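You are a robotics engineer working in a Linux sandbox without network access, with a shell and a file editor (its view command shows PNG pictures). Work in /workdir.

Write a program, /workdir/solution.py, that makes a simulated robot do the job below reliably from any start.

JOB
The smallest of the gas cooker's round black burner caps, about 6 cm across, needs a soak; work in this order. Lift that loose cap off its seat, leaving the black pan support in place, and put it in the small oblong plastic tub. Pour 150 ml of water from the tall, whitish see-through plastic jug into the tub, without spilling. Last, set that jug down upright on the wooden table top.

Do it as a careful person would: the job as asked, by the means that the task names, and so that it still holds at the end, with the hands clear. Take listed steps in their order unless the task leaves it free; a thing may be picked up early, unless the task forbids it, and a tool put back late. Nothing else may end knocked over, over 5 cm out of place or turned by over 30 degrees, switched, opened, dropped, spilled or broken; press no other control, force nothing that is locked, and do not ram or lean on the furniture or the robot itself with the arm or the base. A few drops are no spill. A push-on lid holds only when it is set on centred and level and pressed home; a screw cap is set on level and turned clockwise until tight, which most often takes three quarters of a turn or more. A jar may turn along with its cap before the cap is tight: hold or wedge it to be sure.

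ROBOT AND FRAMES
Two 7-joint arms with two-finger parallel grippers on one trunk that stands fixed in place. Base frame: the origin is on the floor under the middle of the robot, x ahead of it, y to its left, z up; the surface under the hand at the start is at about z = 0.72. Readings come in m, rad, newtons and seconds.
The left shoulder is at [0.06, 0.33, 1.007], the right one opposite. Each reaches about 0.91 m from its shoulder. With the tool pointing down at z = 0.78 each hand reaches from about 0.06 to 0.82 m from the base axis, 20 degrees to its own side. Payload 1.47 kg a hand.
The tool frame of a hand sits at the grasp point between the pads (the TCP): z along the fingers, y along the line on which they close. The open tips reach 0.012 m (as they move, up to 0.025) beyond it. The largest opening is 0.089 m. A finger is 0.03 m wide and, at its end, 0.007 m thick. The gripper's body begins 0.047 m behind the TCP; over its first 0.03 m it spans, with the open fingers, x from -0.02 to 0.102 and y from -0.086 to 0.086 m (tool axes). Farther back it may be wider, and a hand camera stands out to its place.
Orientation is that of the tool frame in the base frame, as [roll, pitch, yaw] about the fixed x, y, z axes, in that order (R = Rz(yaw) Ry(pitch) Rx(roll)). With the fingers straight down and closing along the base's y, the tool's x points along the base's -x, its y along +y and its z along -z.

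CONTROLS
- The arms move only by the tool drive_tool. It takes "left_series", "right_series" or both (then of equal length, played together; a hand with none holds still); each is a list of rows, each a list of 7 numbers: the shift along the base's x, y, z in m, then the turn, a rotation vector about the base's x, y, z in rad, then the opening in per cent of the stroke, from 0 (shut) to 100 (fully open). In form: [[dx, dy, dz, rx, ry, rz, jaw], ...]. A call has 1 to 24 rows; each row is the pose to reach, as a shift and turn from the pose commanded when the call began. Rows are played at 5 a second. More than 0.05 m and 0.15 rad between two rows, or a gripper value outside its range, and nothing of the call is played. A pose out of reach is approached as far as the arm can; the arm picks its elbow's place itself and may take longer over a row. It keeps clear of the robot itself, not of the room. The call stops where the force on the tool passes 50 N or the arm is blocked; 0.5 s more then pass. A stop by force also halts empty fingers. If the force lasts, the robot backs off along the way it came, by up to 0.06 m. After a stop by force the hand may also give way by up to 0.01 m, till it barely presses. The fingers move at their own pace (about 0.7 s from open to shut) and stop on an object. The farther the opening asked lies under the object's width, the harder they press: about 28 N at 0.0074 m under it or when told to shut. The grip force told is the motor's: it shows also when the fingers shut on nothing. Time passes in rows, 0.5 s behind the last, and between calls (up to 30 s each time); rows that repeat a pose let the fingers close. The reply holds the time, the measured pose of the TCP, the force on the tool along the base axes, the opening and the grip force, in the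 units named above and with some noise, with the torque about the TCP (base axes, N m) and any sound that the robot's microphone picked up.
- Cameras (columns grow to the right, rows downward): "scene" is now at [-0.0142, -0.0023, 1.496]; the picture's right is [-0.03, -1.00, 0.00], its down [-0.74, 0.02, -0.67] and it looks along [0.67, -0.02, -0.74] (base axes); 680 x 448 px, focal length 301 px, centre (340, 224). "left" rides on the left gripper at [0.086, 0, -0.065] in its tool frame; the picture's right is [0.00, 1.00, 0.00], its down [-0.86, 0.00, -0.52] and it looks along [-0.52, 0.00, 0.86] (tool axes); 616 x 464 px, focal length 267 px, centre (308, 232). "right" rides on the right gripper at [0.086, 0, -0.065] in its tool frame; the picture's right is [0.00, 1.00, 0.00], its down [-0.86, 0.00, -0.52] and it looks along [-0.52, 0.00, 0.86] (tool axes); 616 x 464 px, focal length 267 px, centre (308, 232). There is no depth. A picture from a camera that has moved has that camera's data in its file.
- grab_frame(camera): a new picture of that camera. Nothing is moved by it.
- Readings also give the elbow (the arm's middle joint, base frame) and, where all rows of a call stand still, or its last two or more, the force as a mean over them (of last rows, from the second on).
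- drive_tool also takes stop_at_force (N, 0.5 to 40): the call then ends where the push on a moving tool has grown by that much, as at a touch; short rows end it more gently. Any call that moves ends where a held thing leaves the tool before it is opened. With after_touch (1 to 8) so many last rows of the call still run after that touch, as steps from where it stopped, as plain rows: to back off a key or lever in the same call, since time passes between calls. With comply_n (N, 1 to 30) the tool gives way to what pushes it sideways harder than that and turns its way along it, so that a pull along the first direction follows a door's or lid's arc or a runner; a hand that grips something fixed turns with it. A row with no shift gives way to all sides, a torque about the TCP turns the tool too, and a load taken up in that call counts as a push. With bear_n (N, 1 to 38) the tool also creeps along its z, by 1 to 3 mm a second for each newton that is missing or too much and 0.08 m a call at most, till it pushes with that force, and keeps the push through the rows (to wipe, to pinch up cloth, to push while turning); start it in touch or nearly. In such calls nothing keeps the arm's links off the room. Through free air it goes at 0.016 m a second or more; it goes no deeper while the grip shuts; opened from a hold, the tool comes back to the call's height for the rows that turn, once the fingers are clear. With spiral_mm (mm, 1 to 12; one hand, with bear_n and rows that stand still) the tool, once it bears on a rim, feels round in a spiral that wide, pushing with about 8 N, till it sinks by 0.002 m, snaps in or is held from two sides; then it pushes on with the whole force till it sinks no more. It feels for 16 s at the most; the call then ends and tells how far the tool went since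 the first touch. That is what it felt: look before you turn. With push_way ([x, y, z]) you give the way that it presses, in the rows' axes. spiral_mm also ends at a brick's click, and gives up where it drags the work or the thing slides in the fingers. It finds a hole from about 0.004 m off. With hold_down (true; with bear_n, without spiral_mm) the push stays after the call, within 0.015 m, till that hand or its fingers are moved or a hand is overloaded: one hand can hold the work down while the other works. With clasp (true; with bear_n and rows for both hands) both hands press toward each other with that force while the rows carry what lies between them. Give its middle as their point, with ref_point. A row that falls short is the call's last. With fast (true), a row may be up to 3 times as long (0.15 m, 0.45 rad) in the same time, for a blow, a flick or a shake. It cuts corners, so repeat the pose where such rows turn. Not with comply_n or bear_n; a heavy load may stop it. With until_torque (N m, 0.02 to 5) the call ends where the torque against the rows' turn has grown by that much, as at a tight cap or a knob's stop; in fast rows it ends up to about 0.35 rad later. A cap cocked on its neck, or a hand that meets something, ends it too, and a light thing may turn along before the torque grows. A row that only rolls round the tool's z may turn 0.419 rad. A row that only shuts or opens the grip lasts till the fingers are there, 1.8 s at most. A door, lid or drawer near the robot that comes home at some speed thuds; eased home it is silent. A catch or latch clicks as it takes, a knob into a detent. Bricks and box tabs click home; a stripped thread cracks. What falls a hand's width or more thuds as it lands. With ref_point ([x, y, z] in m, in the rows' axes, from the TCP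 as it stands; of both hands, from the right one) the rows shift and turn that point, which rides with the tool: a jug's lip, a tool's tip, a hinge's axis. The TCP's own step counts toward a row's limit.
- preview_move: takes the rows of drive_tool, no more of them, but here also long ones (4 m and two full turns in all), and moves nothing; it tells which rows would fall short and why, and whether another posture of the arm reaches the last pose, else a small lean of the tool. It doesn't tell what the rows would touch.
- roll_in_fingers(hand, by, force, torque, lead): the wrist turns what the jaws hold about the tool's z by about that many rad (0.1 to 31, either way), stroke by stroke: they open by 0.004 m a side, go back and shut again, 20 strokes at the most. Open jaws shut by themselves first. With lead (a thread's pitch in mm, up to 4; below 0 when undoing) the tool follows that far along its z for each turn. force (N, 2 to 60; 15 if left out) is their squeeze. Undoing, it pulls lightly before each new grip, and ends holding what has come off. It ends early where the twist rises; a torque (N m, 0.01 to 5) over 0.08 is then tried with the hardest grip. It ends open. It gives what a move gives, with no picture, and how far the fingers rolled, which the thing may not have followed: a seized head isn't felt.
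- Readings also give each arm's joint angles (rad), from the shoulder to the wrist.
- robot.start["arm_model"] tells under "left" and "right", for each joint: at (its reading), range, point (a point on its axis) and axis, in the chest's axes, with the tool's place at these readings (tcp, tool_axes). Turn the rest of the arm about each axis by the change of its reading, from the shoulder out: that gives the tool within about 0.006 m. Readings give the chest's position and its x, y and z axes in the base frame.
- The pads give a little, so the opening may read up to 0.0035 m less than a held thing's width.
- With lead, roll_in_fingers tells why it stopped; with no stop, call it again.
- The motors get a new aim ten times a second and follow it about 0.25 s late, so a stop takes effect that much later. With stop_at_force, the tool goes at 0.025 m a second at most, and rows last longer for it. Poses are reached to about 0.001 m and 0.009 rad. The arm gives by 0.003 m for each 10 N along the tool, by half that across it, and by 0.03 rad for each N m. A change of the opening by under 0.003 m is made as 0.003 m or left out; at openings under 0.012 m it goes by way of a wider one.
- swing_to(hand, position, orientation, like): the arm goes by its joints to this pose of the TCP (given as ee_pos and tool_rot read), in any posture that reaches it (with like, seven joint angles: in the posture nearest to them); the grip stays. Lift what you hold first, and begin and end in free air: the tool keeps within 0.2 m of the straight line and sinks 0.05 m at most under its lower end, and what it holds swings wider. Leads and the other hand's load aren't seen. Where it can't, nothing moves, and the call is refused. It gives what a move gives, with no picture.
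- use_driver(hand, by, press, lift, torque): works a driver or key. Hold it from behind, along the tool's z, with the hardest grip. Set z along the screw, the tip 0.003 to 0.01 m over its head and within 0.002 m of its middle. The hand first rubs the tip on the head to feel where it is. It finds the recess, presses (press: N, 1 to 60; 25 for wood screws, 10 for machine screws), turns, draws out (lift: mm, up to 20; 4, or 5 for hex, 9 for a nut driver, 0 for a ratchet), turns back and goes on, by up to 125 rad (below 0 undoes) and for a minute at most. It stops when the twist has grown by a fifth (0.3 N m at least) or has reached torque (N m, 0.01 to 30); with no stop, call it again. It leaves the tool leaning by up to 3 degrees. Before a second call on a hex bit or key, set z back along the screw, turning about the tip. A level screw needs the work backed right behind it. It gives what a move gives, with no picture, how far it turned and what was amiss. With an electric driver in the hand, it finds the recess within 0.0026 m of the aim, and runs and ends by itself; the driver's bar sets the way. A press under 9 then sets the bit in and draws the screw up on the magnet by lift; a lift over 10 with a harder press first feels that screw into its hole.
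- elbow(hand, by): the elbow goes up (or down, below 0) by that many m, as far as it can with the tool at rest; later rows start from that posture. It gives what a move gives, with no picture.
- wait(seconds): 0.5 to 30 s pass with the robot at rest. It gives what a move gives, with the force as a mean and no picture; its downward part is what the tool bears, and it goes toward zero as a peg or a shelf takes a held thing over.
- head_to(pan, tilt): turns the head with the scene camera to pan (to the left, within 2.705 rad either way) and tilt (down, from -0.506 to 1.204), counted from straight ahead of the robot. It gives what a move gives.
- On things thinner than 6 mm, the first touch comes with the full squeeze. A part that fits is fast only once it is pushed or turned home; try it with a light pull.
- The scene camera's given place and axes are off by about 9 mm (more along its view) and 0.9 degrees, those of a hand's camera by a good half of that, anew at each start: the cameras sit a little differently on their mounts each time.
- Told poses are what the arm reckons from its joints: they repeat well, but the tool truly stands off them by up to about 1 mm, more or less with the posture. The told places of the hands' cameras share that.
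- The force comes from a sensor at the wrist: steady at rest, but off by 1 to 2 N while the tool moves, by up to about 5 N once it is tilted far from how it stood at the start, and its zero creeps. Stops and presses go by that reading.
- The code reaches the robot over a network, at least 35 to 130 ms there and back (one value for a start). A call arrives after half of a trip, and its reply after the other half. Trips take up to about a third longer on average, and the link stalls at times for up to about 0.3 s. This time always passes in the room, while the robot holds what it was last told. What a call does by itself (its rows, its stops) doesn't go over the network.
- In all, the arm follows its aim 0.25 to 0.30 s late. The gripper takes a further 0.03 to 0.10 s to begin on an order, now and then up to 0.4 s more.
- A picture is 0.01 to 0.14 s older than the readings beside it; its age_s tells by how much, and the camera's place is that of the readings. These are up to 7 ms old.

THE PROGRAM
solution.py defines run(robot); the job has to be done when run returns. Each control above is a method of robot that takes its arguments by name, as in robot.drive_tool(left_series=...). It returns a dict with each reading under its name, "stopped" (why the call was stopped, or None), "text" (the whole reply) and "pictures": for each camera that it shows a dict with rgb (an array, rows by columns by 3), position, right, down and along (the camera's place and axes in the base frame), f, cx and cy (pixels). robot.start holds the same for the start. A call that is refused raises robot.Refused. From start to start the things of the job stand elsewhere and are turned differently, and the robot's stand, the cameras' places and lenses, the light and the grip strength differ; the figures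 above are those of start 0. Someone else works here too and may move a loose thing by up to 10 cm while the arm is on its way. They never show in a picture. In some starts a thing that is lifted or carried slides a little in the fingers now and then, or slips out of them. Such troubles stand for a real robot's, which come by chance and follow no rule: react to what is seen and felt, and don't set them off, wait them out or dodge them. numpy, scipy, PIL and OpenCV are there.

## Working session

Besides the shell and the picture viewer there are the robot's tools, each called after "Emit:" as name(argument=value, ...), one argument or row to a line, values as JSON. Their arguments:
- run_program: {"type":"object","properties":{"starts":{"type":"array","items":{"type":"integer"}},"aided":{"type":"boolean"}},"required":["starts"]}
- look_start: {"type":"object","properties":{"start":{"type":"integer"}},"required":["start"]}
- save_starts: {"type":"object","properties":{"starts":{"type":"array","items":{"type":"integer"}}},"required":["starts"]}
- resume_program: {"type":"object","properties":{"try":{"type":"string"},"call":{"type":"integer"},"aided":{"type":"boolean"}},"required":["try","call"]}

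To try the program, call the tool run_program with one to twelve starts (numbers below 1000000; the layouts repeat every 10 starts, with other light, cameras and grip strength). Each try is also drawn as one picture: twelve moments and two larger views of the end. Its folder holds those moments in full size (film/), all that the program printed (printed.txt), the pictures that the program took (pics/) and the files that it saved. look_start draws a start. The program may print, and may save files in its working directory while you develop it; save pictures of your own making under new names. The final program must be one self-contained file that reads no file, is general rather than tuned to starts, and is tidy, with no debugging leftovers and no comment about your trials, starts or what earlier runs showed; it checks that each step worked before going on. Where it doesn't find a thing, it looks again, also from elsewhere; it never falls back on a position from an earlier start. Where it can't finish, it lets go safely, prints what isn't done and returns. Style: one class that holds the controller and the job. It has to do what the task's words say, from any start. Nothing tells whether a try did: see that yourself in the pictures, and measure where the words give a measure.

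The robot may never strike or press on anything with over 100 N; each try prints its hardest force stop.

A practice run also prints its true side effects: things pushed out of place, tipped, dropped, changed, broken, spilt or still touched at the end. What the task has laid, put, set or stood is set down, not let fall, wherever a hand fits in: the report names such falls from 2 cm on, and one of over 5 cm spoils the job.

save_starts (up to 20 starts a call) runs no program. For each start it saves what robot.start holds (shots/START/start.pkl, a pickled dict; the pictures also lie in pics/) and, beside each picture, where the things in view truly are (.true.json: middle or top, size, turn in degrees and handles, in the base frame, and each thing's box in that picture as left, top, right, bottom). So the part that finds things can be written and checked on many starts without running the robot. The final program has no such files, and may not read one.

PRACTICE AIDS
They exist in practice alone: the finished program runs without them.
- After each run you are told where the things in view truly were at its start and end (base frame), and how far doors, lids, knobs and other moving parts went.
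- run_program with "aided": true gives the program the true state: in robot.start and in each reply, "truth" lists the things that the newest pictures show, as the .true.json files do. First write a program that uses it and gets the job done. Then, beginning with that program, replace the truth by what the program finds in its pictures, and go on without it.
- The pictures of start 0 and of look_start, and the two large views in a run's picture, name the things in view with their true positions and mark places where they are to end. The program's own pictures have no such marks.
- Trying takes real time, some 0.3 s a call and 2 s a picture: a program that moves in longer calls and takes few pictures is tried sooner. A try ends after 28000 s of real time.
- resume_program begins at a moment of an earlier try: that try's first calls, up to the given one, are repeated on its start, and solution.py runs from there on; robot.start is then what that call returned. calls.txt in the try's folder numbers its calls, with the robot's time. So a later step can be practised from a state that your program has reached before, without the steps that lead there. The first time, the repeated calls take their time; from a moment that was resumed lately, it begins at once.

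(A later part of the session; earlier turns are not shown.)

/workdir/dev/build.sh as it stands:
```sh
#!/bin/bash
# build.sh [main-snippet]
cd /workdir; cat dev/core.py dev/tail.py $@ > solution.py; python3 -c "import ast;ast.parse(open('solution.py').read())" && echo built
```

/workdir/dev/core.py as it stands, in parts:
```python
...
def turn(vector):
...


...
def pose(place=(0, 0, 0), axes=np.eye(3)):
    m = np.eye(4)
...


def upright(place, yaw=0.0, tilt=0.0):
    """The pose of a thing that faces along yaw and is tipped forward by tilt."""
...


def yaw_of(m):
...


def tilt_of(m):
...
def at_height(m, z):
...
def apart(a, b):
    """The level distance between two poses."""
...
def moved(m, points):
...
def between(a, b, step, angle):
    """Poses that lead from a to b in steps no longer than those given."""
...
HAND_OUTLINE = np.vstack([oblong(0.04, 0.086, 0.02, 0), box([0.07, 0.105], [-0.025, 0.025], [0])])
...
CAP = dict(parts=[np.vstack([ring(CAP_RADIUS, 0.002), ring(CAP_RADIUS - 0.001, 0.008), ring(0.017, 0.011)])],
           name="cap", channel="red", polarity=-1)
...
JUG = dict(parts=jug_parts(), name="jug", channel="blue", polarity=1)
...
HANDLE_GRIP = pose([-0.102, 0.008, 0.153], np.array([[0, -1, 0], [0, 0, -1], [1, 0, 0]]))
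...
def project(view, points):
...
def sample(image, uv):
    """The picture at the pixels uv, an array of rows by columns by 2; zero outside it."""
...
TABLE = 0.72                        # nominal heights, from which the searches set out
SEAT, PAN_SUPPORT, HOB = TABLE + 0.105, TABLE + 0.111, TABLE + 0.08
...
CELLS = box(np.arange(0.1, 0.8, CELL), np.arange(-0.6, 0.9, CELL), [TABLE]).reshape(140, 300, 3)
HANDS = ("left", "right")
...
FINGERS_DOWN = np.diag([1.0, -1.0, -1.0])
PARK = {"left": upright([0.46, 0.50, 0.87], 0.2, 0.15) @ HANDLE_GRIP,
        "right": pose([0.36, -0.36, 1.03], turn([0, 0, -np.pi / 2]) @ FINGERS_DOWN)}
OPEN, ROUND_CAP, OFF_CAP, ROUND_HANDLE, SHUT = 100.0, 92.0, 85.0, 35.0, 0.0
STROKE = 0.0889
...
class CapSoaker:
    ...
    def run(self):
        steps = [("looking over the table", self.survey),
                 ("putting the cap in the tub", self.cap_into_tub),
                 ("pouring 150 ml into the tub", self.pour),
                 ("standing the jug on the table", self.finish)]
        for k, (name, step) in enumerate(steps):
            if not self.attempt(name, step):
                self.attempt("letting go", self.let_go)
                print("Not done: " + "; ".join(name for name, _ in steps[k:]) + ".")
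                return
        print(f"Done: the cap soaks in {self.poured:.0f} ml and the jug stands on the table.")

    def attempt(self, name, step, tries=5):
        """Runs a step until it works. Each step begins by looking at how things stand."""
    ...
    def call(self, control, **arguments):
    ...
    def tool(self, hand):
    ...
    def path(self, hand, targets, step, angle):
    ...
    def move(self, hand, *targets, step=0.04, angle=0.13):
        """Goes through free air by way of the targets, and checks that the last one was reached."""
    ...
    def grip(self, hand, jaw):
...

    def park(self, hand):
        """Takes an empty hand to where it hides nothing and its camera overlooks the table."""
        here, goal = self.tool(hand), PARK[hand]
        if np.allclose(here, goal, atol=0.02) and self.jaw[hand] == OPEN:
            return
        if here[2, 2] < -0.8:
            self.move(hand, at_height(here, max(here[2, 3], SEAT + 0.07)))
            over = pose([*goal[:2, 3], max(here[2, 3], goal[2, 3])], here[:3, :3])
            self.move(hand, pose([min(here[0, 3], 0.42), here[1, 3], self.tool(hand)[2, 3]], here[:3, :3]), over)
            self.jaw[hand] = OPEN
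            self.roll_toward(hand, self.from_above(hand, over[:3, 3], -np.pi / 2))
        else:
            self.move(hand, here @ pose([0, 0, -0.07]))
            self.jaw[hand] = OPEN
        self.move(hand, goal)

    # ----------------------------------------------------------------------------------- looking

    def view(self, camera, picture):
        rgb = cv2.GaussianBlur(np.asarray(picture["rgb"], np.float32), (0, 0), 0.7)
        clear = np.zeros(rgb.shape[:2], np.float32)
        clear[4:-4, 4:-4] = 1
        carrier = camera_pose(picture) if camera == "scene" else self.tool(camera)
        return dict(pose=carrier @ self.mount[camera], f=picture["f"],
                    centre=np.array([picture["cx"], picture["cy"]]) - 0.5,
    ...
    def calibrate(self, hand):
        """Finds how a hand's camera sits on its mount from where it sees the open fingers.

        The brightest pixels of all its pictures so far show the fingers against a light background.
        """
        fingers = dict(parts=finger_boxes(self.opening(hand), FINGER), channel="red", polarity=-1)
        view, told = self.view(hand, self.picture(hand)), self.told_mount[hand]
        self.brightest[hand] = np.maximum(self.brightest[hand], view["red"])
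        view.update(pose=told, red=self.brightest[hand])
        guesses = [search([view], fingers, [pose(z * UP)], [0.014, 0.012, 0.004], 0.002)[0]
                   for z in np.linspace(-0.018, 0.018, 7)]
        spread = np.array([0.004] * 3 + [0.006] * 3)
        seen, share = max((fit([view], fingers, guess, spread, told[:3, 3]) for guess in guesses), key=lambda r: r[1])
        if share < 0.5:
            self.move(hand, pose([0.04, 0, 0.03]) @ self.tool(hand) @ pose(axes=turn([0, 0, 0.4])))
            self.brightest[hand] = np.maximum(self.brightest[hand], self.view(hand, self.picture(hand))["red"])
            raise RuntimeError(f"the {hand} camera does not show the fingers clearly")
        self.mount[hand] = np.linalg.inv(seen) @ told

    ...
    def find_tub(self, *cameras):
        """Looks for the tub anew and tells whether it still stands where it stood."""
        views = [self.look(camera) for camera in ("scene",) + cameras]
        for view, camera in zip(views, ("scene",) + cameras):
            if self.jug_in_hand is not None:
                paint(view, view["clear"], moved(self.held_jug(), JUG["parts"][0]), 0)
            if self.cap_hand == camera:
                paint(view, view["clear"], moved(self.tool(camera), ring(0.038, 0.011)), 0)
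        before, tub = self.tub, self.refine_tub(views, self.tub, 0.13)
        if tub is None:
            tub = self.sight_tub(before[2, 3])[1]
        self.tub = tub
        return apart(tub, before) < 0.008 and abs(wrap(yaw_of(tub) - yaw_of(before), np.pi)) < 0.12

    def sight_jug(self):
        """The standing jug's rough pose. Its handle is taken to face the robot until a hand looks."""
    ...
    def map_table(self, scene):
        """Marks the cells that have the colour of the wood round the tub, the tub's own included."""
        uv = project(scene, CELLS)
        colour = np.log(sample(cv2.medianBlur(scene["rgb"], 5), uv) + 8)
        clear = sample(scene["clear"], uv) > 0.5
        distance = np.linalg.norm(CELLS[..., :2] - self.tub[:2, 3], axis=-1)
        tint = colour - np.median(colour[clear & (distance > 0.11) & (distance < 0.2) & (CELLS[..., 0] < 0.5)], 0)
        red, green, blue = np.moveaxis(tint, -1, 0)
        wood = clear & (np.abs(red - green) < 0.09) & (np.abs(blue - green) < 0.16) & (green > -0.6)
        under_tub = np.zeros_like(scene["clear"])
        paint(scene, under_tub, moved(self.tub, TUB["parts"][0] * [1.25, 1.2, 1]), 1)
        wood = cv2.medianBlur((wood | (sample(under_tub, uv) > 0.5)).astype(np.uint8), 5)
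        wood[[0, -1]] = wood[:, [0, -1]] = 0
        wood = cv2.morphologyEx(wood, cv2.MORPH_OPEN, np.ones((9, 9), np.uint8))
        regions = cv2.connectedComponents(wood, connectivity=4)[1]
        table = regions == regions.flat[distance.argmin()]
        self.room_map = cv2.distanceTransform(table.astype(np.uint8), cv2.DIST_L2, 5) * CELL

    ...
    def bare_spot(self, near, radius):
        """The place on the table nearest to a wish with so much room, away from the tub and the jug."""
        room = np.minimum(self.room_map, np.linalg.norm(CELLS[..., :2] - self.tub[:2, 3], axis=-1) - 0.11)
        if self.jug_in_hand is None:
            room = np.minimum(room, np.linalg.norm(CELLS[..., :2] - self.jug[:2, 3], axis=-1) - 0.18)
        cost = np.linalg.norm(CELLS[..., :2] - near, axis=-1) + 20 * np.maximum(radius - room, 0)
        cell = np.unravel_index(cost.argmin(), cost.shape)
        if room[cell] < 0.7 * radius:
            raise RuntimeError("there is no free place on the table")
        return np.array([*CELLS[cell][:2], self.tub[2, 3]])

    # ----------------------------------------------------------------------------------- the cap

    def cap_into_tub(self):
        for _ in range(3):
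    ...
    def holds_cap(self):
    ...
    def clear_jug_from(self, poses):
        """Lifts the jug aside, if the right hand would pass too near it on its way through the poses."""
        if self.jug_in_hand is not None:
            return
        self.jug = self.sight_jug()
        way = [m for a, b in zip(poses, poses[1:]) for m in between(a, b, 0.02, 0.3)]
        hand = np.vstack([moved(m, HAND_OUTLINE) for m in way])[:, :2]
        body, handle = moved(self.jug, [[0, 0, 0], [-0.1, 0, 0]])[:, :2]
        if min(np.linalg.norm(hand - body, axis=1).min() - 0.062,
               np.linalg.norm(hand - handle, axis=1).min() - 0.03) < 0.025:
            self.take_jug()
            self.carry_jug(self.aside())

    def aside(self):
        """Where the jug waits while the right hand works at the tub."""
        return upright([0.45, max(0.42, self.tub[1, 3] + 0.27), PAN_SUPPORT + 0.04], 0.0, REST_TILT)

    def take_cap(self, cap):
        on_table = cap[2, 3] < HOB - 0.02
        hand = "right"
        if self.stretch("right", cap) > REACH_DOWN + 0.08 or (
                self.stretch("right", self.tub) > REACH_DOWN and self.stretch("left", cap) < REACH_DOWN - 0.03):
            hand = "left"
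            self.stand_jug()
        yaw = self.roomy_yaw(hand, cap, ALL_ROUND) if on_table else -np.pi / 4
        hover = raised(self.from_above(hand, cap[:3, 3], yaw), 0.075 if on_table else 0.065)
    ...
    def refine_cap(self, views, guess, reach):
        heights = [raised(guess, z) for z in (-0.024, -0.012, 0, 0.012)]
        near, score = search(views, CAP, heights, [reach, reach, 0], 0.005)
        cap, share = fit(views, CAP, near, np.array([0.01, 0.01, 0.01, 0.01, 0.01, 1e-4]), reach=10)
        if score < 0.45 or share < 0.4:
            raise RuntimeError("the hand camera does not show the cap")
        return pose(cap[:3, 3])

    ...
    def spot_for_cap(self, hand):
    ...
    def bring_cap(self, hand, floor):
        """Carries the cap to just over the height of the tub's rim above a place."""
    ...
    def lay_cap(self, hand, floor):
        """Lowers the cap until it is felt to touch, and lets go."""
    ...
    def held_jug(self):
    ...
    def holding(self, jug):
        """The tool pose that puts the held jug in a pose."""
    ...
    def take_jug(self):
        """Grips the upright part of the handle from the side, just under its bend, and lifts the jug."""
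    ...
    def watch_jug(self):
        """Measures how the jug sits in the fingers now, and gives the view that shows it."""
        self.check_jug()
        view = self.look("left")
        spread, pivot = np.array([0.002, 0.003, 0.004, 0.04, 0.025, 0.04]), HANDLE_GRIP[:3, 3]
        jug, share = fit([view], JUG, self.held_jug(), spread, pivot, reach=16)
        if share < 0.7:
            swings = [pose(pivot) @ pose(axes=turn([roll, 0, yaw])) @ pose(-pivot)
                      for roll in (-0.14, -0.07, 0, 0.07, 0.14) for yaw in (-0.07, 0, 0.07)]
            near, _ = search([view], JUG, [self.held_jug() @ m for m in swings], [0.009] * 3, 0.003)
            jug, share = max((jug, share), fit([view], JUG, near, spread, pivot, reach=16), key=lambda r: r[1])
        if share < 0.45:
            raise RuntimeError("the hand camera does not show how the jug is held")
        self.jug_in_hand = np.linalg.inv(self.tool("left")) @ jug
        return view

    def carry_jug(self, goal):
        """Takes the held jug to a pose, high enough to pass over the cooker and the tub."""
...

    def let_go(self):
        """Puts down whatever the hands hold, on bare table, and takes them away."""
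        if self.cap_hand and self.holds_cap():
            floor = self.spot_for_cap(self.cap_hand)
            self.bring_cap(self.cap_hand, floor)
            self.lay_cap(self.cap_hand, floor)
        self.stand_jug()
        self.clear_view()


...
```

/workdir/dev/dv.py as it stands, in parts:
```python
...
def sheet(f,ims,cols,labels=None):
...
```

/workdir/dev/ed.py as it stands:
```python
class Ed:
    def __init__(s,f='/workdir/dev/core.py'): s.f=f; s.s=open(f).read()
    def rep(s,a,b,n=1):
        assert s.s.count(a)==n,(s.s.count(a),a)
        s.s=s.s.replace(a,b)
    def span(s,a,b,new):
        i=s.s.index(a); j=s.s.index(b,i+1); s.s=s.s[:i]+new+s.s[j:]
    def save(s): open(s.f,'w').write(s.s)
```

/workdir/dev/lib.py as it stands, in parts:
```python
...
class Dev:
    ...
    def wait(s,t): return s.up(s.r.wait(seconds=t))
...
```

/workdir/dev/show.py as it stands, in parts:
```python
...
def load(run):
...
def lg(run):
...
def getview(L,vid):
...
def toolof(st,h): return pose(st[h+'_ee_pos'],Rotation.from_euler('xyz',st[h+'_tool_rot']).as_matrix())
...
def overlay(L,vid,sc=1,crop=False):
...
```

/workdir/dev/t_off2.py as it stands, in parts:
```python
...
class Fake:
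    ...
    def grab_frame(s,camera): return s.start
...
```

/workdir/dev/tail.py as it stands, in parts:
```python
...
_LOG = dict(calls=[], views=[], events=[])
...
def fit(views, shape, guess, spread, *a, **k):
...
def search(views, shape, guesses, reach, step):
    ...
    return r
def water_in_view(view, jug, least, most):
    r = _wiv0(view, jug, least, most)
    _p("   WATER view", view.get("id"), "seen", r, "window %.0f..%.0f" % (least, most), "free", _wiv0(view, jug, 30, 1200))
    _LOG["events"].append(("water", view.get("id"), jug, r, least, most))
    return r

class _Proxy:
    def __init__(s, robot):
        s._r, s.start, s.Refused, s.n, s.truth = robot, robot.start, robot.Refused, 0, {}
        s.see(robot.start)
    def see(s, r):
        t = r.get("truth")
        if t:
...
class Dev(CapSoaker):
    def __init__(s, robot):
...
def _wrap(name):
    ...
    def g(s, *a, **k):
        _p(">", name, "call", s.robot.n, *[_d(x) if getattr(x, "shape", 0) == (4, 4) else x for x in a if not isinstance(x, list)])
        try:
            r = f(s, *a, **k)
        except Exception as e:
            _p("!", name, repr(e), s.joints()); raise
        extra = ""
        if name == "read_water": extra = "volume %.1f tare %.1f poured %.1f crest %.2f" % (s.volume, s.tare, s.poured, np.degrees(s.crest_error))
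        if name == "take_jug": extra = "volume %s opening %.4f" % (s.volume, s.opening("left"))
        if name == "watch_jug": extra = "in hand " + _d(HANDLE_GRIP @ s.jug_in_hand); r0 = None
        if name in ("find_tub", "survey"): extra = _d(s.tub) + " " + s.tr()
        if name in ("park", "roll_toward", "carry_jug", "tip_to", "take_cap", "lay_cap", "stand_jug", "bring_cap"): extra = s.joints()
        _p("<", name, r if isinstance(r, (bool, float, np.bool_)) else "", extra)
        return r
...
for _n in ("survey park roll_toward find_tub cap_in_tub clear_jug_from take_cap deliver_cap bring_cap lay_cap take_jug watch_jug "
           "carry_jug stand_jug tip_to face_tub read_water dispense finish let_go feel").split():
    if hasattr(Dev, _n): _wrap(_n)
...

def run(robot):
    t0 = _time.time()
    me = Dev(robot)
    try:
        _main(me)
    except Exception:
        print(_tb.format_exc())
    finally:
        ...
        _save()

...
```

View /workdir/dev/m.png

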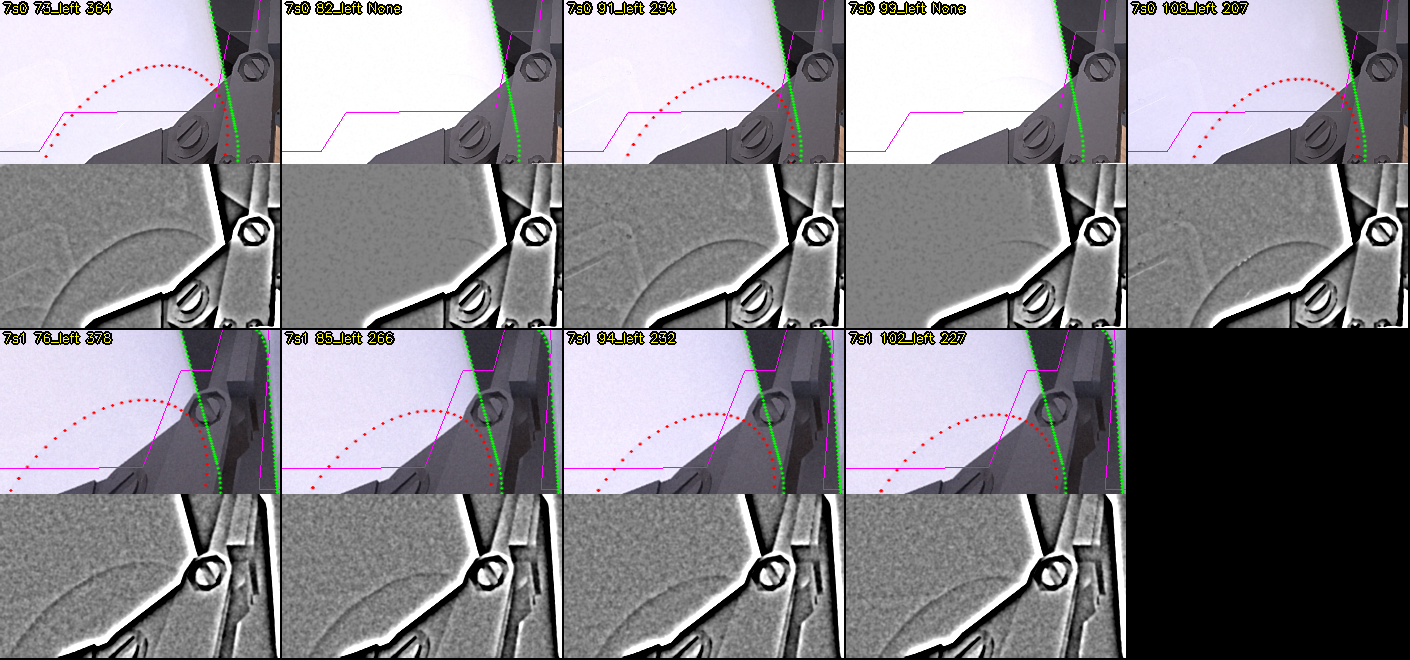

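```bash
cd /workdir; cat > dev/t_x.py <<'EOF'
from show import *
ims=[];labs=[]
for run,ids in (('7s0',['66_left','75_left','101_left','114_left']),('7s1',None)):
    L=lg(run)
    if ids is None: ids=[e[2][0] for e in L['events'] if e[0]=='fit' and e[1]=='jug' and len(e[2])==1][3:]; ids=[ids[0],ids[2],ids[-3],ids[-1]]
    for i in ids:
        v=getview(L,i); a=v['raw'][90:464,0:330].astype(np.float32)[...,1]
        d=np.clip(128+8*(cv2.GaussianBlur(a,(0,0),.9)-cv2.GaussianBlur(a,(0,0),5)),0,255).astype(np.uint8)
        ims.append(cv2.cvtColor(d,cv2.COLOR_GRAY2BGR)); labs.append('%s %s'%(run,i))
    for v in L['views']:
        if v['camera']=='left' and v['jug_in_hand'] is not None:
            w=getview(L,v['id']); print(run,v['id'],'%.1f'%v['clock'],w['raw'][340:370,120:200].mean((0,1)).round(0),'bg',w['raw'][40:120,400:560].mean((0,1)).round(0),'tilt %.0f'%np.degrees(tilt_of(toolof(v['state'],'left')@v['jug_in_hand'])))
sheet('dev/m.png',ims,4,labs)
for run in ('7s0','7s1'):
    print([(round(c[3]['clock']),c[3]['left_mean force']) for c in lg(run)['calls'] if c[1]=='wait'])
EOF
python3 dev/t_x.py
```

```text
7s0 66_left 77.0 [241. 235. 252.] bg [201. 199. 217.] tilt -0
7s0 73_left 84.8 [242. 236. 254.] bg [209. 202. 216.] tilt 12
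7s0 75_left 88.1 [251. 244. 254.] bg [174. 170. 189.] tilt 66
7s0 82_left 102.2 [254. 254. 254.] bg [231. 224. 239.] tilt 12
7s0 84_left 105.6 [254. 248. 254.] bg [191. 188. 208.] tilt 71
7s0 91_left 116.6 [244. 238. 254.] bg [210. 204. 217.] tilt 12
7s0 93_left 119.9 [240. 233. 254.] bg [184. 180. 200.] tilt 72
7s0 99_left 128.4 [254. 254. 254.] bg [227. 220. 235.] tilt 12
7s0 101_left 131.7 [246. 238. 254.] bg [188. 185. 205.] tilt 72
7s0 108_left 141.8 [227. 221. 247.] bg [195. 189. 202.] tilt 12
7s0 114_left 147.4 [199. 194. 208.] bg [201. 197. 216.] tilt 0
7s1 69_left 82.9 [191. 187. 214.] bg [168. 166. 190.] tilt 0
7s1 76_left 91.0 [223. 218. 244.] bg [195. 191. 215.] tilt 12
7s1 78_left 94.3 [235. 227. 248.] bg [145. 143. 164.] tilt 66
7s1 85_left 108.0 [224. 219. 245.] bg [197. 192. 217.] tilt 12
7s1 87_left 111.5 [205. 198. 217.] bg [124. 121. 140.] tilt 70
7s1 94_left 123.0 [229. 224. 250.] bg [201. 196. 222.] tilt 12
7s1 96_left 126.5 [247. 239. 254.] bg [153. 150. 173.] tilt 72
7s1 102_left 135.5 [222. 217. 243.] bg [195. 191. 216.] tilt 12
7s1 108_left 140.9 [184. 180. 206.] bg [175. 171. 195.] tilt 0
[(69, [0.06, 0.08, -0.58]), (77, [-0.02, 0.08, -5.92]), (85, [-0.4, -0.41, -5.18]), (97, [-0.38, -0.25, -4.32]), (102, [-0.45, -0.32, -3.92]), (111, [-0.41, -0.07, -3.79]), (117, [-0.35, -0.27, -3.76]), (128, [-0.4, -0.2, -3.73]), (136, [-0.23, -0.29, -3.78]), (142, [-0.41, -0.07, -3.63])]
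[(75, [0.34, 0.22, -0.73]), (83, [0.43, 0.41, -6.23]), (91, [-0.58, 0.5, -5.52]), (102, [-0.59, 0.47, -4.5]), (108, [-0.38, 0.22, -4.38]), (117, [-0.29, 0.74, -4.12]), (123, [-0.56, 0.32, -4.13]), (136, [-0.46, 0.44, -4.07])]
```

View /workdir/dev/m.png

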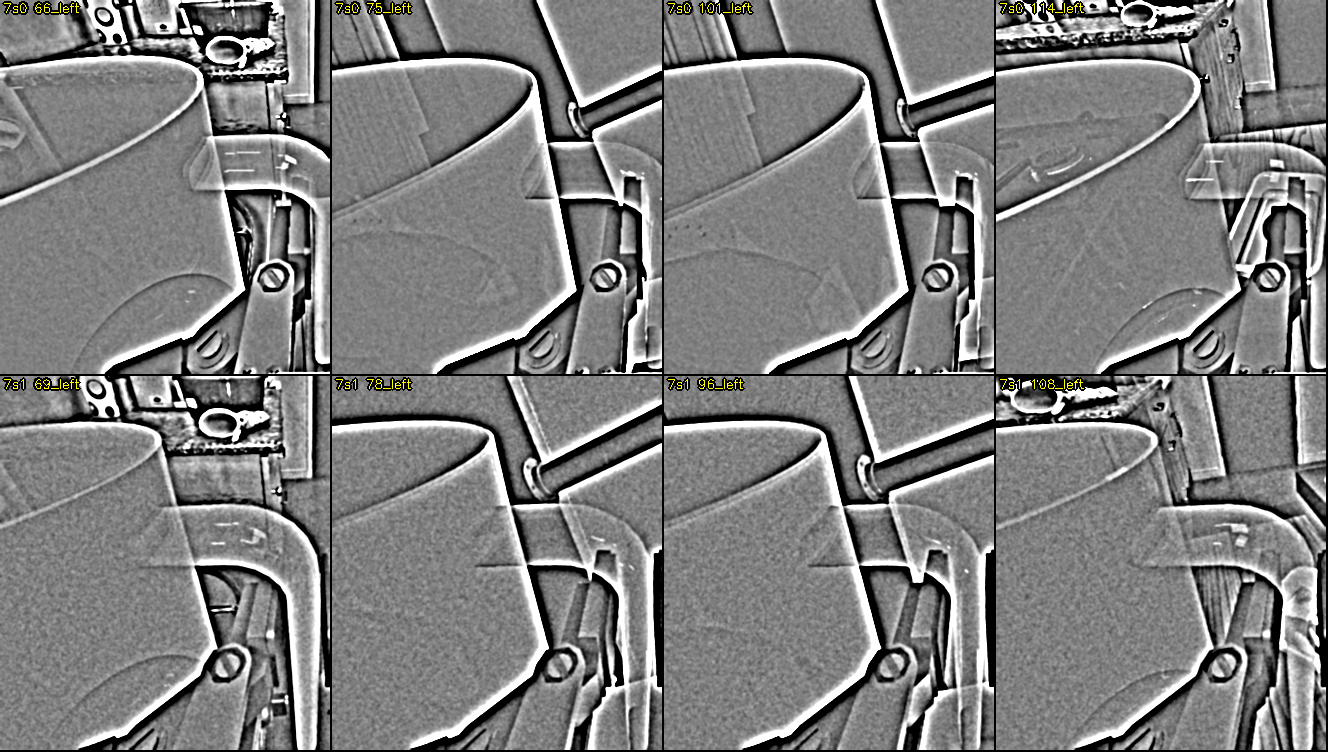

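```bash
cd /workdir; sed -n '1,/< survey/p' runs/007_start2/dev.txt | cut -c1-200; cat > dev/t_x.py <<'EOF'
from show import *
L=lg('7s2'); ids=[v['id'] for v in L['views'] if v['camera']=='scene']
st=pickle.load(open('shots/2/start.pkl','rb'))
for i in range(10):
    s=pickle.load(open(f'shots/{i}/start.pkl','rb')); print(i,s['left_ee_pos'],s['left_tool_rot'],s['left_joint angles'],'|',s['right_ee_pos'],s['right_tool_rot'],s['right_joint angles'])
v=getview(L,ids[0]); v['pose']=v['pose']@L['mount']['scene']
o=sample(v['rgb'],project(v,CELLS)).clip(0,255).astype(np.uint8)[...,::-1].copy()
o=cv2.resize(o,None,fx=2,fy=2); m=cv2.resize((L['room']>0).astype(np.uint8),None,fx=2,fy=2,interpolation=cv2.INTER_NEAREST)
cv2.drawContours(o,cv2.findContours(m,cv2.RETR_LIST,cv2.CHAIN_APPROX_NONE)[0],-1,(0,255,0),1)
sheet('dev/m.png',[cv2.imread('runs/007_start2/pics/000_scene.png'),overlay(L,ids[0]),o[::-1,::-1],overlay(L,ids[-1])],2)
EOF
python3 dev/t_x.py
```

```text
[   0.0] > survey call 0
[   1.3] > park call 1 left
[   4.0] > roll_toward call 3 left (0.3820 0.4923 1.1290 y90.0 t-180.0)
[   8.1] < roll_toward  L[-0.1  -0.39 -0.28  1.95 -0.11  1.57 -1.93] R[ 0.56  0.21  0.18  1.4  -0.04  1.53 -2.4 ]
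[  11.5] < park  L[-0.44  0.44 -0.7   1.92  1.03  2.36 -2.48] R[ 0.56  0.21  0.18  1.4  -0.04  1.53 -2.4 ]
[  11.5]    mount left [-3.9 -2.5 -3.4] [ 2.2 -2.8 -3.6] share 0.76
[  11.5] > park call 7 right
[  16.3] > roll_toward call 9 right (0.3600 -0.3600 1.1015 y90.0 t-180.0)
[  20.3] < roll_toward  L[-0.44  0.44 -0.7   1.92  1.03  2.36 -2.48] R[-0.72 -0.67  0.41  2.18  0.25  1.58  1.19]
[  21.5] < park  L[-0.44  0.44 -0.7   1.92  1.03  2.36 -2.48] R[-0.69 -0.69  0.44  2.4   0.28  1.4   1.17]
[  21.5]    mount right [ 4.8 -3.4  5.3] [ 3.1 -2.1  0.4] share 0.92
[  21.5]    sight tub 14_scene (0.4549 0.4224 0.7200 y145.3 t0.0)
[  21.5]    search tub (0.4482 0.4358 0.7200 y145.3 t-0.0) score 0.47
[  21.5]    fit tub ['15_left', '16_right'] (0.4483 0.4391 0.7196 y145.6 t-0.0) share 0.87
[  21.5]    sight jug 17_scene (0.6378 0.1221 0.8310 y0.3 t-0.0)
[  21.5] < survey  (0.4483 0.4391 0.7196 y145.6 t-0.0) cap [ 0.701 -0.012  0.83 ] y180.0 t0 tub [0.447 0.44  0.741] y-34.0 t0 jug [0.62  0.127 0.937] y-4.0 t0
0 [0.376, 0.11, 1.0973] [3.142, 0.0, 3.141] [0.876, -0.321, -0.22, 1.984, -0.07, 1.471, -2.468] | [0.363, -0.1455, 1.1621] [3.138, -0.002, -3.142] [1.065, -0.401, -0.379, 1.838, -0.141, 1.677, -2.443]
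1 [0.3638, 0.1457, 1.096] [3.141, -0.002, -3.141] [1.101, -0.463, -0.424, 2.068, -0.183, 1.501, -2.41] | [0.372, -0.1231, 1.152] [3.141, 0.0, 3.14] [1.002, -0.332, -0.323, 1.822, -0.103, 1.634, -2.45]
2 [0.3395, 0.381, 1.129] [-3.142, 0.002, 3.141] [-0.817, -0.702, 0.384, 2.117, 0.246, 1.684, 2.653] | [0.4624, 0.0186, 1.1016] [3.14, 0.0, 3.14] [0.562, 0.209, 0.18, 1.401, -0.037, 1.534, -2.402]
3 [0.3555, 0.1647, 1.1476] [3.14, -0.002, 3.14] [0.935, -0.456, -0.302, 1.932, -0.131, 1.648, -2.489] | [0.3756, -0.1108, 1.1418] [3.14, 0.002, -3.136] [0.918, -0.298, -0.248, 1.834, -0.072, 1.595, -2.47]
4 [0.3779, 0.2668, 1.1403] [-3.142, 0.0, 3.14] [1.253, -0.696, -0.646, 1.976, -0.403, 1.742, -2.485] | [0.3989, -0.5433, 1.0667] [3.142, 0.0, -3.142] [-0.979, -0.286, 0.358, 2.03, 0.101, 1.382, 2.489]
5 [0.3788, 0.0995, 1.0778] [3.14, 0.002, 3.14] [0.885, -0.298, -0.218, 2.021, -0.066, 1.412, -2.456] | [0.3217, -0.2235, 1.1713] [3.142, 0.0, -3.142] [1.129, -0.674, -0.419, 1.96, -0.264, 1.805, -2.409]
6 [0.4035, 0.2263, 1.1686] [3.142, 0.002, 3.142] [1.552, -0.621, -0.791, 1.777, -0.44, 1.806, -2.388] | [0.3595, -0.1553, 1.1136] [3.142, 0.0, 3.14] [0.995, -0.464, -0.346, 2.033, -0.152, 1.55, -2.452]
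7 [0.3576, 0.1609, 1.1007] [3.14, 0.0, -3.14] [1.319, -0.572, -0.571, 2.079, -0.297, 1.56, -2.313] | [0.3603, -0.152, 1.1696] [3.14, 0.0, -3.136] [1.157, -0.429, -0.44, 1.822, -0.178, 1.707, -2.419]
8 [0.4346, 0.1573, 1.073] [3.14, 0.0, 3.136] [1.424, -0.361, -0.827, 1.965, -0.267, 1.431, -2.478] | [0.3361, -0.2003, 1.1163] [-3.14, -0.002, -3.142] [1.11, -0.649, -0.435, 2.115, -0.258, 1.628, -2.402]
9 [0.3719, 0.1238, 1.0947] [-3.141, 0.0, 3.142] [1.11, -0.391, -0.417, 2.023, -0.155, 1.478, -2.405] | [0.355, -0.165, 1.1075] [-3.142, 0.0, 3.14] [0.988, -0.499, -0.347, 2.075, -0.164, 1.543, -2.456]
```

View /workdir/dev/m.png

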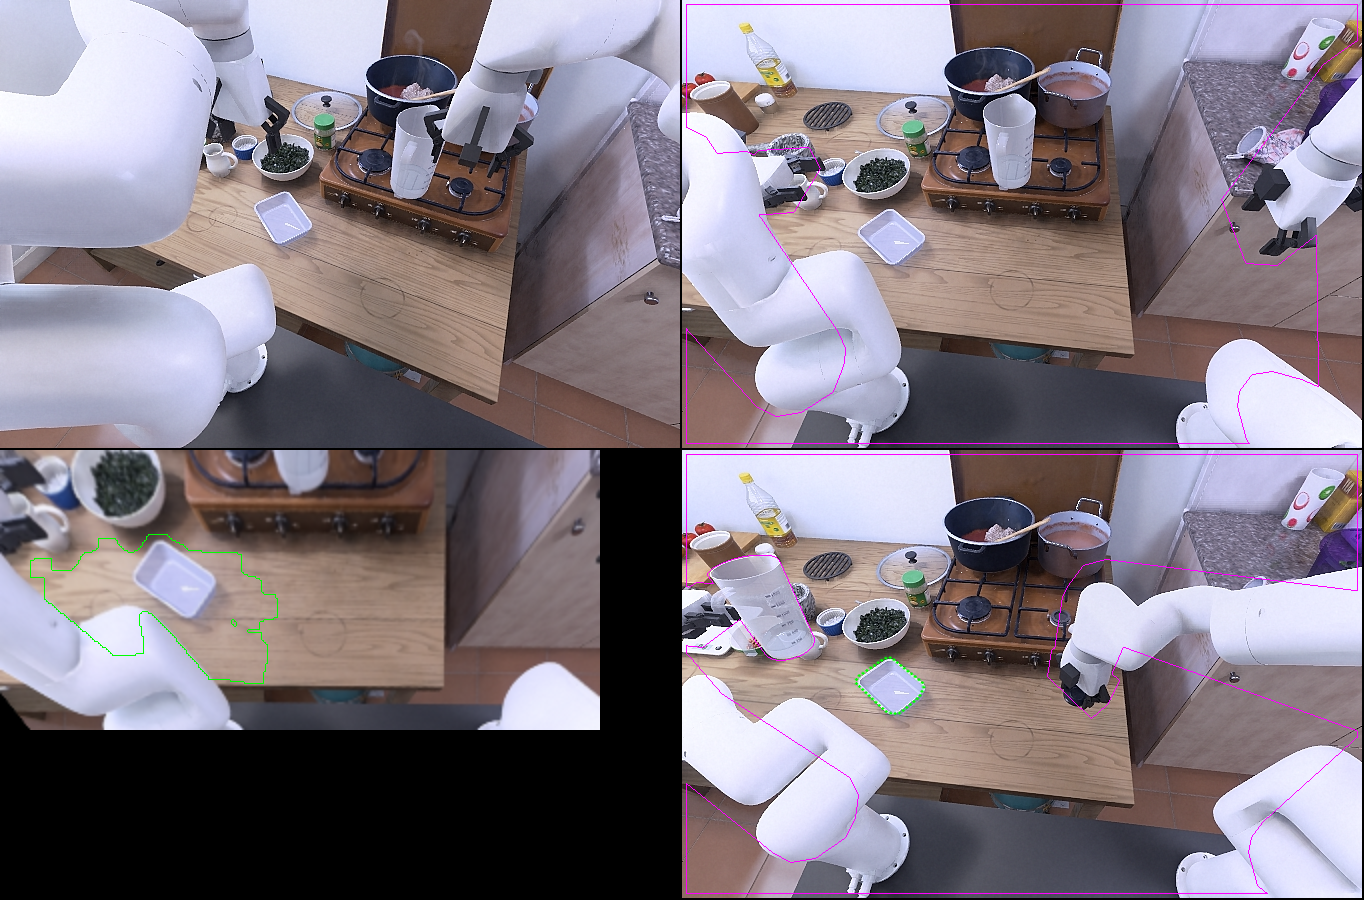

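```bash
cd /workdir; python3 - <<'EOF'
import sys; sys.path.insert(0,'dev')
from ed import Ed
e=Ed()
e.span('    def park(self','    # ----------------------------------------------------------------------------------- looking','''    def park(self, hand):
        """Takes an empty hand to where it hides nothing and its camera overlooks the table."""
        here, goal = self.tool(hand), PARK[hand]
        if np.allclose(here, goal, atol=0.02) and self.jaw[hand] == OPEN:
            return
        if here[2, 2] < -0.8:
            up = at_height(here, max(here[2, 3], SEAT + 0.07))
            back = pose([min(0.42 - up[0, 3], 0), 0, 0]) @ up
            self.move(hand, up, back, pose([*goal[:2, 3], max(here[2, 3], goal[2, 3])], here[:3, :3]))
        else:
            self.move(hand, here @ pose([0, 0, -0.07]), goal)
        self.grip(hand, OPEN)
        orientation = Rotation.from_matrix(goal[:3, :3]).as_euler("xyz")
        self.call("swing_to", hand=hand, position=goal[:3, 3].tolist(), orientation=orientation.tolist(),
                  like=PARK_POSTURE[hand])

''')
e.rep('''PARK = {"left": upright([0.46, 0.50, 0.87], 0.2, 0.15) @ HANDLE_GRIP,
        "right": pose([0.36, -0.36, 1.03], turn([0, 0, -np.pi / 2]) @ FINGERS_DOWN)}
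''','''ASIDE = upright([0.46, 0.50, 0.87], 0.2, 0.15)      # where the jug waits while the right hand works near it
PARK = {"left": ASIDE @ HANDLE_GRIP, "right": pose([0.36, -0.36, 1.03], turn([0, 0, -np.pi / 2]) @ FINGERS_DOWN)}
PARK_POSTURE = {"left": [0.95, -1.1, -1.7, 2.05, 0.35, 1.6, -1.7], "right": [-0.3, -0.6, 0.15, 2.4, 0.1, 1.35, 1.35]}
''')
e.span('    def aside(self','    def take_cap(self','')
e.rep('''            self.carry_jug(self.aside())

''','''            self.carry_jug(ASIDE)

''')
e.rep('''        if self.jug_in_hand is not None:
            self.carry_jug(self.aside())
''','')
e.rep('''        if self.jug_in_hand is not None:
            return
        self.jug = self.sight_jug()
        way = [m for a, b in zip(poses, poses[1:]) for m in between(a, b, 0.02, 0.3)]
        hand = np.vstack([moved(m, HAND_OUTLINE) for m in way])[:, :2]
        body, handle = moved(self.jug, [[0, 0, 0], [-0.1, 0, 0]])[:, :2]
        if min(np.linalg.norm(hand - body, axis=1).min() - 0.062,
               np.linalg.norm(hand - handle, axis=1).min() - 0.03) < 0.025:
            self.take_jug()
            self.carry_jug(ASIDE)
''','''        if self.jug_in_hand is None:
            self.jug = self.sight_jug()
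            way = [m for a, b in zip(poses, poses[1:]) for m in between(a, b, 0.02, 0.3)]
            hand = np.vstack([moved(m, HAND_OUTLINE) for m in way])[:, :2]
            body, handle = moved(self.jug, [[0, 0, 0], [-0.1, 0, 0]])[:, :2]
            if min(np.linalg.norm(hand - body, axis=1).min() - 0.062,
                   np.linalg.norm(hand - handle, axis=1).min() - 0.03) < 0.025:
                self.take_jug()
        if self.jug_in_hand is not None and apart(self.held_jug(), ASIDE) > 0.02:
            self.carry_jug(ASIDE)
''')
e.rep('''        tint = colour - np.median(colour[clear & (distance > 0.11) & (distance < 0.2) & (CELLS[..., 0] < 0.5)], 0)''',
'''        in_front = (np.abs(CELLS - [0.38, 0.15, TABLE]) < [0.12, 0.3, 1]).all(-1)
        tint = colour - np.median(colour[clear & in_front & (distance > 0.11)], 0)''')
e.rep('''the colour of the wood round the tub, the tub's own included''','''the colour of the wood in front of the robot, and those under the tub''')
e.rep('''        near, score = search(views, CAP, heights, [reach, reach, 0], 0.005)
        cap, share = fit(views, CAP, near, np.array([0.01, 0.01, 0.01, 0.01, 0.01, 1e-4]), reach=10)
        if score < 0.45 or share < 0.4:
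''','''        near, _ = search(views, CAP, heights, [reach, reach, 0], 0.005)
        cap, share = best_fit(views, CAP, [guess, near], np.array([0.01] * 5 + [1e-4]), reach=10)
        if share < 0.55:
''')
e.rep('''def water_in_view(''','''def best_fit(views, shape, guesses, *arguments, **options):
    return max((fit(views, shape, guess, *arguments, **options) for guess in guesses), key=lambda result: result[1])


def water_in_view(''')
e.rep('''max((fit([view], fingers, guess, spread, told[:3, 3]) for guess in guesses), key=lambda r: r[1])''','''best_fit([view], fingers, guesses, spread, told[:3, 3])''')
e.rep('''max((jug, share), fit([view], JUG, near, spread, pivot, reach=16), key=lambda r: r[1])''','''best_fit([view], JUG, [jug, near], spread, pivot, reach=16)''')
e.rep('''                self.attempt("letting go", self.let_go)
''','''                for release in (self.put_cap_down, self.stand_jug, self.clear_view):
                    self.attempt("letting go", release, tries=3)
''')
e.span('    def let_go(self','def run(robot)','''    def put_cap_down(self):
        if self.cap_hand and self.holds_cap():
            floor = self.spot_for_cap(self.cap_hand)
            self.bring_cap(self.cap_hand, floor)
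            self.lay_cap(self.cap_hand, floor)


''')
e.save()
t=Ed('dev/tail.py')
t.rep('''        try:
            r = f(s, *a, **k)
''','''        _LOG.setdefault("snaps", []).append((s.robot.n, name, _pk.dumps({a_: b_ for a_, b_ in s.__dict__.items() if a_ not in ("robot", "state", "troubles", "brightest", "room_map")})))
        try:
            r = f(s, *a, **k)
''')
t.rep('''finish let_go feel''','''finish put_cap_down feel cap_into_tub pour''')
t.rep('''    def __init__(s, robot):
        s._r,''','''    def __init__(s, robot):
        if "_SNAP" in globals():
            if "left_ee_pos" not in robot.start: robot.start = robot.wait(seconds=0.5)
            robot.start["pictures"] = {h: robot.grab_frame(camera=h)["pictures"][h] for h in HANDS}
        s._r,''')
t.rep('''    me = Dev(robot)
''','''    me = Dev(robot)
    if "_SNAP" in globals():
        import base64, zlib
        me.__dict__.update(_pk.loads(zlib.decompress(base64.b64decode(_SNAP))))
''')
t.save()
EOF
cat > dev/snap.py <<'EOF'
# snap.py run call > dev/s.py : state of the controller at that call
from show import *; import base64, zlib
L=lg(sys.argv[1]); n=int(sys.argv[2])
if 'snaps' in L: d=pickle.loads([s for s in L['snaps'] if s[0]<=n][-1][2])
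else:
    v=[v for v in L['views'] if int(v['id'].split('_')[0])<=n][-1]
    d=dict(mount=L['mount'],tub=v['tub'],jug_in_hand=v['jug_in_hand'],jaw=dict(left=0.,right=100.))
d['room_map']=L['room']
print('\n_SNAP = %r'%base64.b64encode(zlib.compress(pickle.dumps(d))).decode())
EOF
cat > dev/m_read.py <<'EOF'

def _main(me):
    me.watch_jug()
    j0 = me.held_jug(); base = j0[:3, 3] + [0, 0, 0.03]; h = yaw_of(j0)
    for heading, tilt, roll in [(h, 12, 0), (h, 25, 0), (h, 38, 0), (h, 50, 0), (h, 25, 15), (h, 12, 15), (h, 0, 25), (h, 12, 25), (h, 25, -15), (h, 0, 0)]:
        me.move("left", me.holding(upright(base, heading, np.radians(tilt)) @ pose(axes=turn([np.radians(roll), 0, 0]))), angle=0.08)
        w = me.load()
        for k in range(2):
            v = me.watch_jug(); _LOG["events"].append(("exp", v["id"], me.held_jug(), tilt, roll, w))
EOF
python3 dev/snap.py 7s1 102 > dev/s.py; dev/build.sh dev/s.py dev/m_read.py; grep -n -E "^(10[0-3]) " runs/007_start1/calls.txt
```

```text
built
100:100 133.4 s drive_tool
101:101 135.5 s wait
102:102 135.6 s grab_frame
103:103 135.8 s preview_move
```

Emit:
resume_program(
  try="007_start1",
  call=101,
  aided=true,
)

```text
start 1: the program ran to its end; ended at 179 s after 43 calls; force stops 0; side effects: jug is still touched; picture: runs/008_start1/film.png
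truly, at the start (base frame, m): small burner cap middle [0.701, -0.062, 0.83], turned 180.0 degrees; clear plastic tub middle [0.285, 0.04, 0.741], turned -142.0 degrees; plastic jug middle [0.62, 0.077, 0.937], turned -4.0 degrees; back left ring knob middle [0.567, 0.135, 0.767], turned to 0.0 degrees (shut 0.0, open 160.0); front left ring knob middle [0.567, 0.245, 0.767], turned to 0.0 degrees (shut 0.0, open 160.0); back right ring knob middle [0.567, 0.0, 0.767], turned to 0.0 degrees (shut 0.0, open 160.0); front right ring knob middle [0.567, -0.11, 0.767], turned to 0.0 degrees (shut 0.0, open 160.0); large burner cap middle [0.708, 0.201, 0.83], turned 180.0 degrees
truly, at the end (base frame, m): clear plastic tub middle [0.285, 0.04, 0.741], turned -142.0 degrees; plastic jug middle [0.209, 0.166, 0.938], turned -61.0 degrees; oven mitt middle [0.655, -0.627, 0.954]; front right ring knob middle [0.567, -0.11, 0.767], turned to 0.0 degrees (shut 0.0, open 160.0)
truly, parts that move: back left ring knob turns from 0 (shut) to 160 (open) degrees: 0 at the start, 0 to 0 on the way, 0 at the end; front left ring knob turns from 0 (shut) to 160 (open) degrees: 0 at the start, 0 to 0 on the way, 0 at the end; back right ring knob turns from 0 (shut) to 160 (open) degrees: 0 at the start, 0 to 0 on the way, 0 at the end; front right ring knob turns from 0 (shut) to 160 (open) degrees: 0 at the start, 0 to 0 on the way, 0 at the end; right table drawer slides from 0 (shut) to 320 (open) mm: -0 at the start, -0 to -0 on the way, -0 at the end
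[ 178.6] END real 93 s cpu 3 cap [0.286 0.04  0.729] y-98.0 t0 tub [0.285 0.04  0.741] y-142.0 t0 jug [0.209 0.166 0.938] y-61.0 t0
```

```bash
ls /workdir/runs
```

```text
002_start0
003_start0
004_start0
005_start0
005_start1
005_start3
006_start0
006_start5
007_start0
007_start1
007_start2
007_start6
008_start1
```

```bash
cd /workdir; cat > dev/t_x.py <<'EOF'
from show import *
ims=[];labs=[]
L=lg('8s1'); E=[e for e in L['events'] if e[0]=='exp']
for e,e2 in zip(E[::2],E[1::2]):
    v=getview(L,e[1]); w=getview(L,e2[1]); a=(v['raw'][240:464,0:280].astype(np.float32).mean(2)+w['raw'][240:464,0:280].astype(np.float32).mean(2))/2
    d=np.clip(128+12*(cv2.GaussianBlur(a,(0,0),.9)-cv2.GaussianBlur(a,(0,0),5)),0,255).astype(np.uint8)
    ims.append(cv2.cvtColor(d,cv2.COLOR_GRAY2BGR)); labs.append('tilt %s roll %s'%e[3:5])
    print(e[1],e[3:5],'load %.0f'%e[5],v['raw'][340:370,120:200].mean((0,1)).round(0),w['raw'][340:370,120:200].mean((0,1)).round(0),[round(water_in_view(x,y[2],100,500) or 0) for x,y in((v,e),(w,e2))])
sheet('dev/m.png',ims,5,labs)
EOF
python3 dev/t_x.py; grep "< watch" runs/008_start1/dev.txt | cut -c1-100
```

```text
4_left (12, 0) load 406 [182. 179. 207.] [197. 195. 224.] [225, 227]
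8_left (25, 0) load 421 [182. 179. 206.] [204. 201. 231.] [230, 232]
12_left (38, 0) load 425 [204. 200. 230.] [217. 213. 244.] [233, 233]
16_left (50, 0) load 408 [231. 226. 254.] [189. 185. 212.] [235, 235]
20_left (25, 15) load 400 [194. 191. 219.] [205. 201. 231.] [230, 230]
24_left (12, 15) load 427 [201. 198. 228.] [200. 197. 226.] [227, 227]
28_left (0, 25) load 469 [192. 190. 219.] [202. 200. 231.] [193, 221]
32_left (12, 25) load 452 [201. 199. 229.] [192. 190. 219.] [227, 225]
36_left (25, -15) load 457 [203. 201. 232.] [193. 191. 220.] [224, 225]
40_left (0, 0) load 477 [193. 192. 222.] [184. 184. 213.] [223, 223]
[ 135.5] < watch_jug  in hand (-0.0044 0.0012 -0.0032 y0.1 t1.7)
[ 139.2] < watch_jug  in hand (-0.0045 0.0011 -0.0033 y0.1 t1.7)
[ 139.2] < watch_jug  in hand (-0.0045 0.0012 -0.0033 y0.1 t1.7)
[ 143.1] < watch_jug  in hand (-0.0045 0.0014 -0.0032 y-0.0 t1.7)
[ 143.1] < watch_jug  in hand (-0.0045 0.0014 -0.0032 y-0.0 t1.7)
[ 147.0] < watch_jug  in hand (-0.0044 0.0017 -0.0033 y-0.1 t1.7)
[ 147.0] < watch_jug  in hand (-0.0044 0.0017 -0.0033 y-0.1 t1.7)
[ 150.9] < watch_jug  in hand (-0.0040 0.0011 -0.0029 y-0.0 t1.5)
[ 150.9] < watch_jug  in hand (-0.0040 0.0011 -0.0029 y-0.0 t1.5)
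[ 155.6] < watch_jug  in hand (-0.0042 0.0011 -0.0030 y-0.0 t1.6)
[ 155.6] < watch_jug  in hand (-0.0042 0.0012 -0.0030 y-0.0 t1.6)
[ 159.5] < watch_jug  in hand (-0.0044 0.0008 -0.0032 y-0.0 t1.7)
[ 159.5] < watch_jug  in hand (-0.0044 0.0009 -0.0032 y-0.0 t1.7)
[ 163.6] < watch_jug  in hand (-0.0079 -0.0306 0.0030 y-11.4 t2.3)
[ 163.6] < watch_jug  in hand (-0.0072 -0.0391 -0.0003 y-12.4 t0.4)
[ 168.6] < watch_jug  in hand (-0.0074 -0.0437 0.0007 y-14.0 t-0.1)
[ 168.6] < watch_jug  in hand (-0.0074 -0.0437 0.0007 y-14.0 t-0.1)
[ 173.9] < watch_jug  in hand (-0.0074 -0.0439 0.0011 y-14.3 t-0.2)
[ 173.9] < watch_jug  in hand (-0.0074 -0.0439 0.0011 y-14.3 t-0.2)
[ 178.6] < watch_jug  in hand (-0.0073 -0.0439 0.0009 y-14.1 t-0.2)
[ 178.6] < watch_jug  in hand (-0.0073 -0.0439 0.0009 y-14.1 t-0.2)
```

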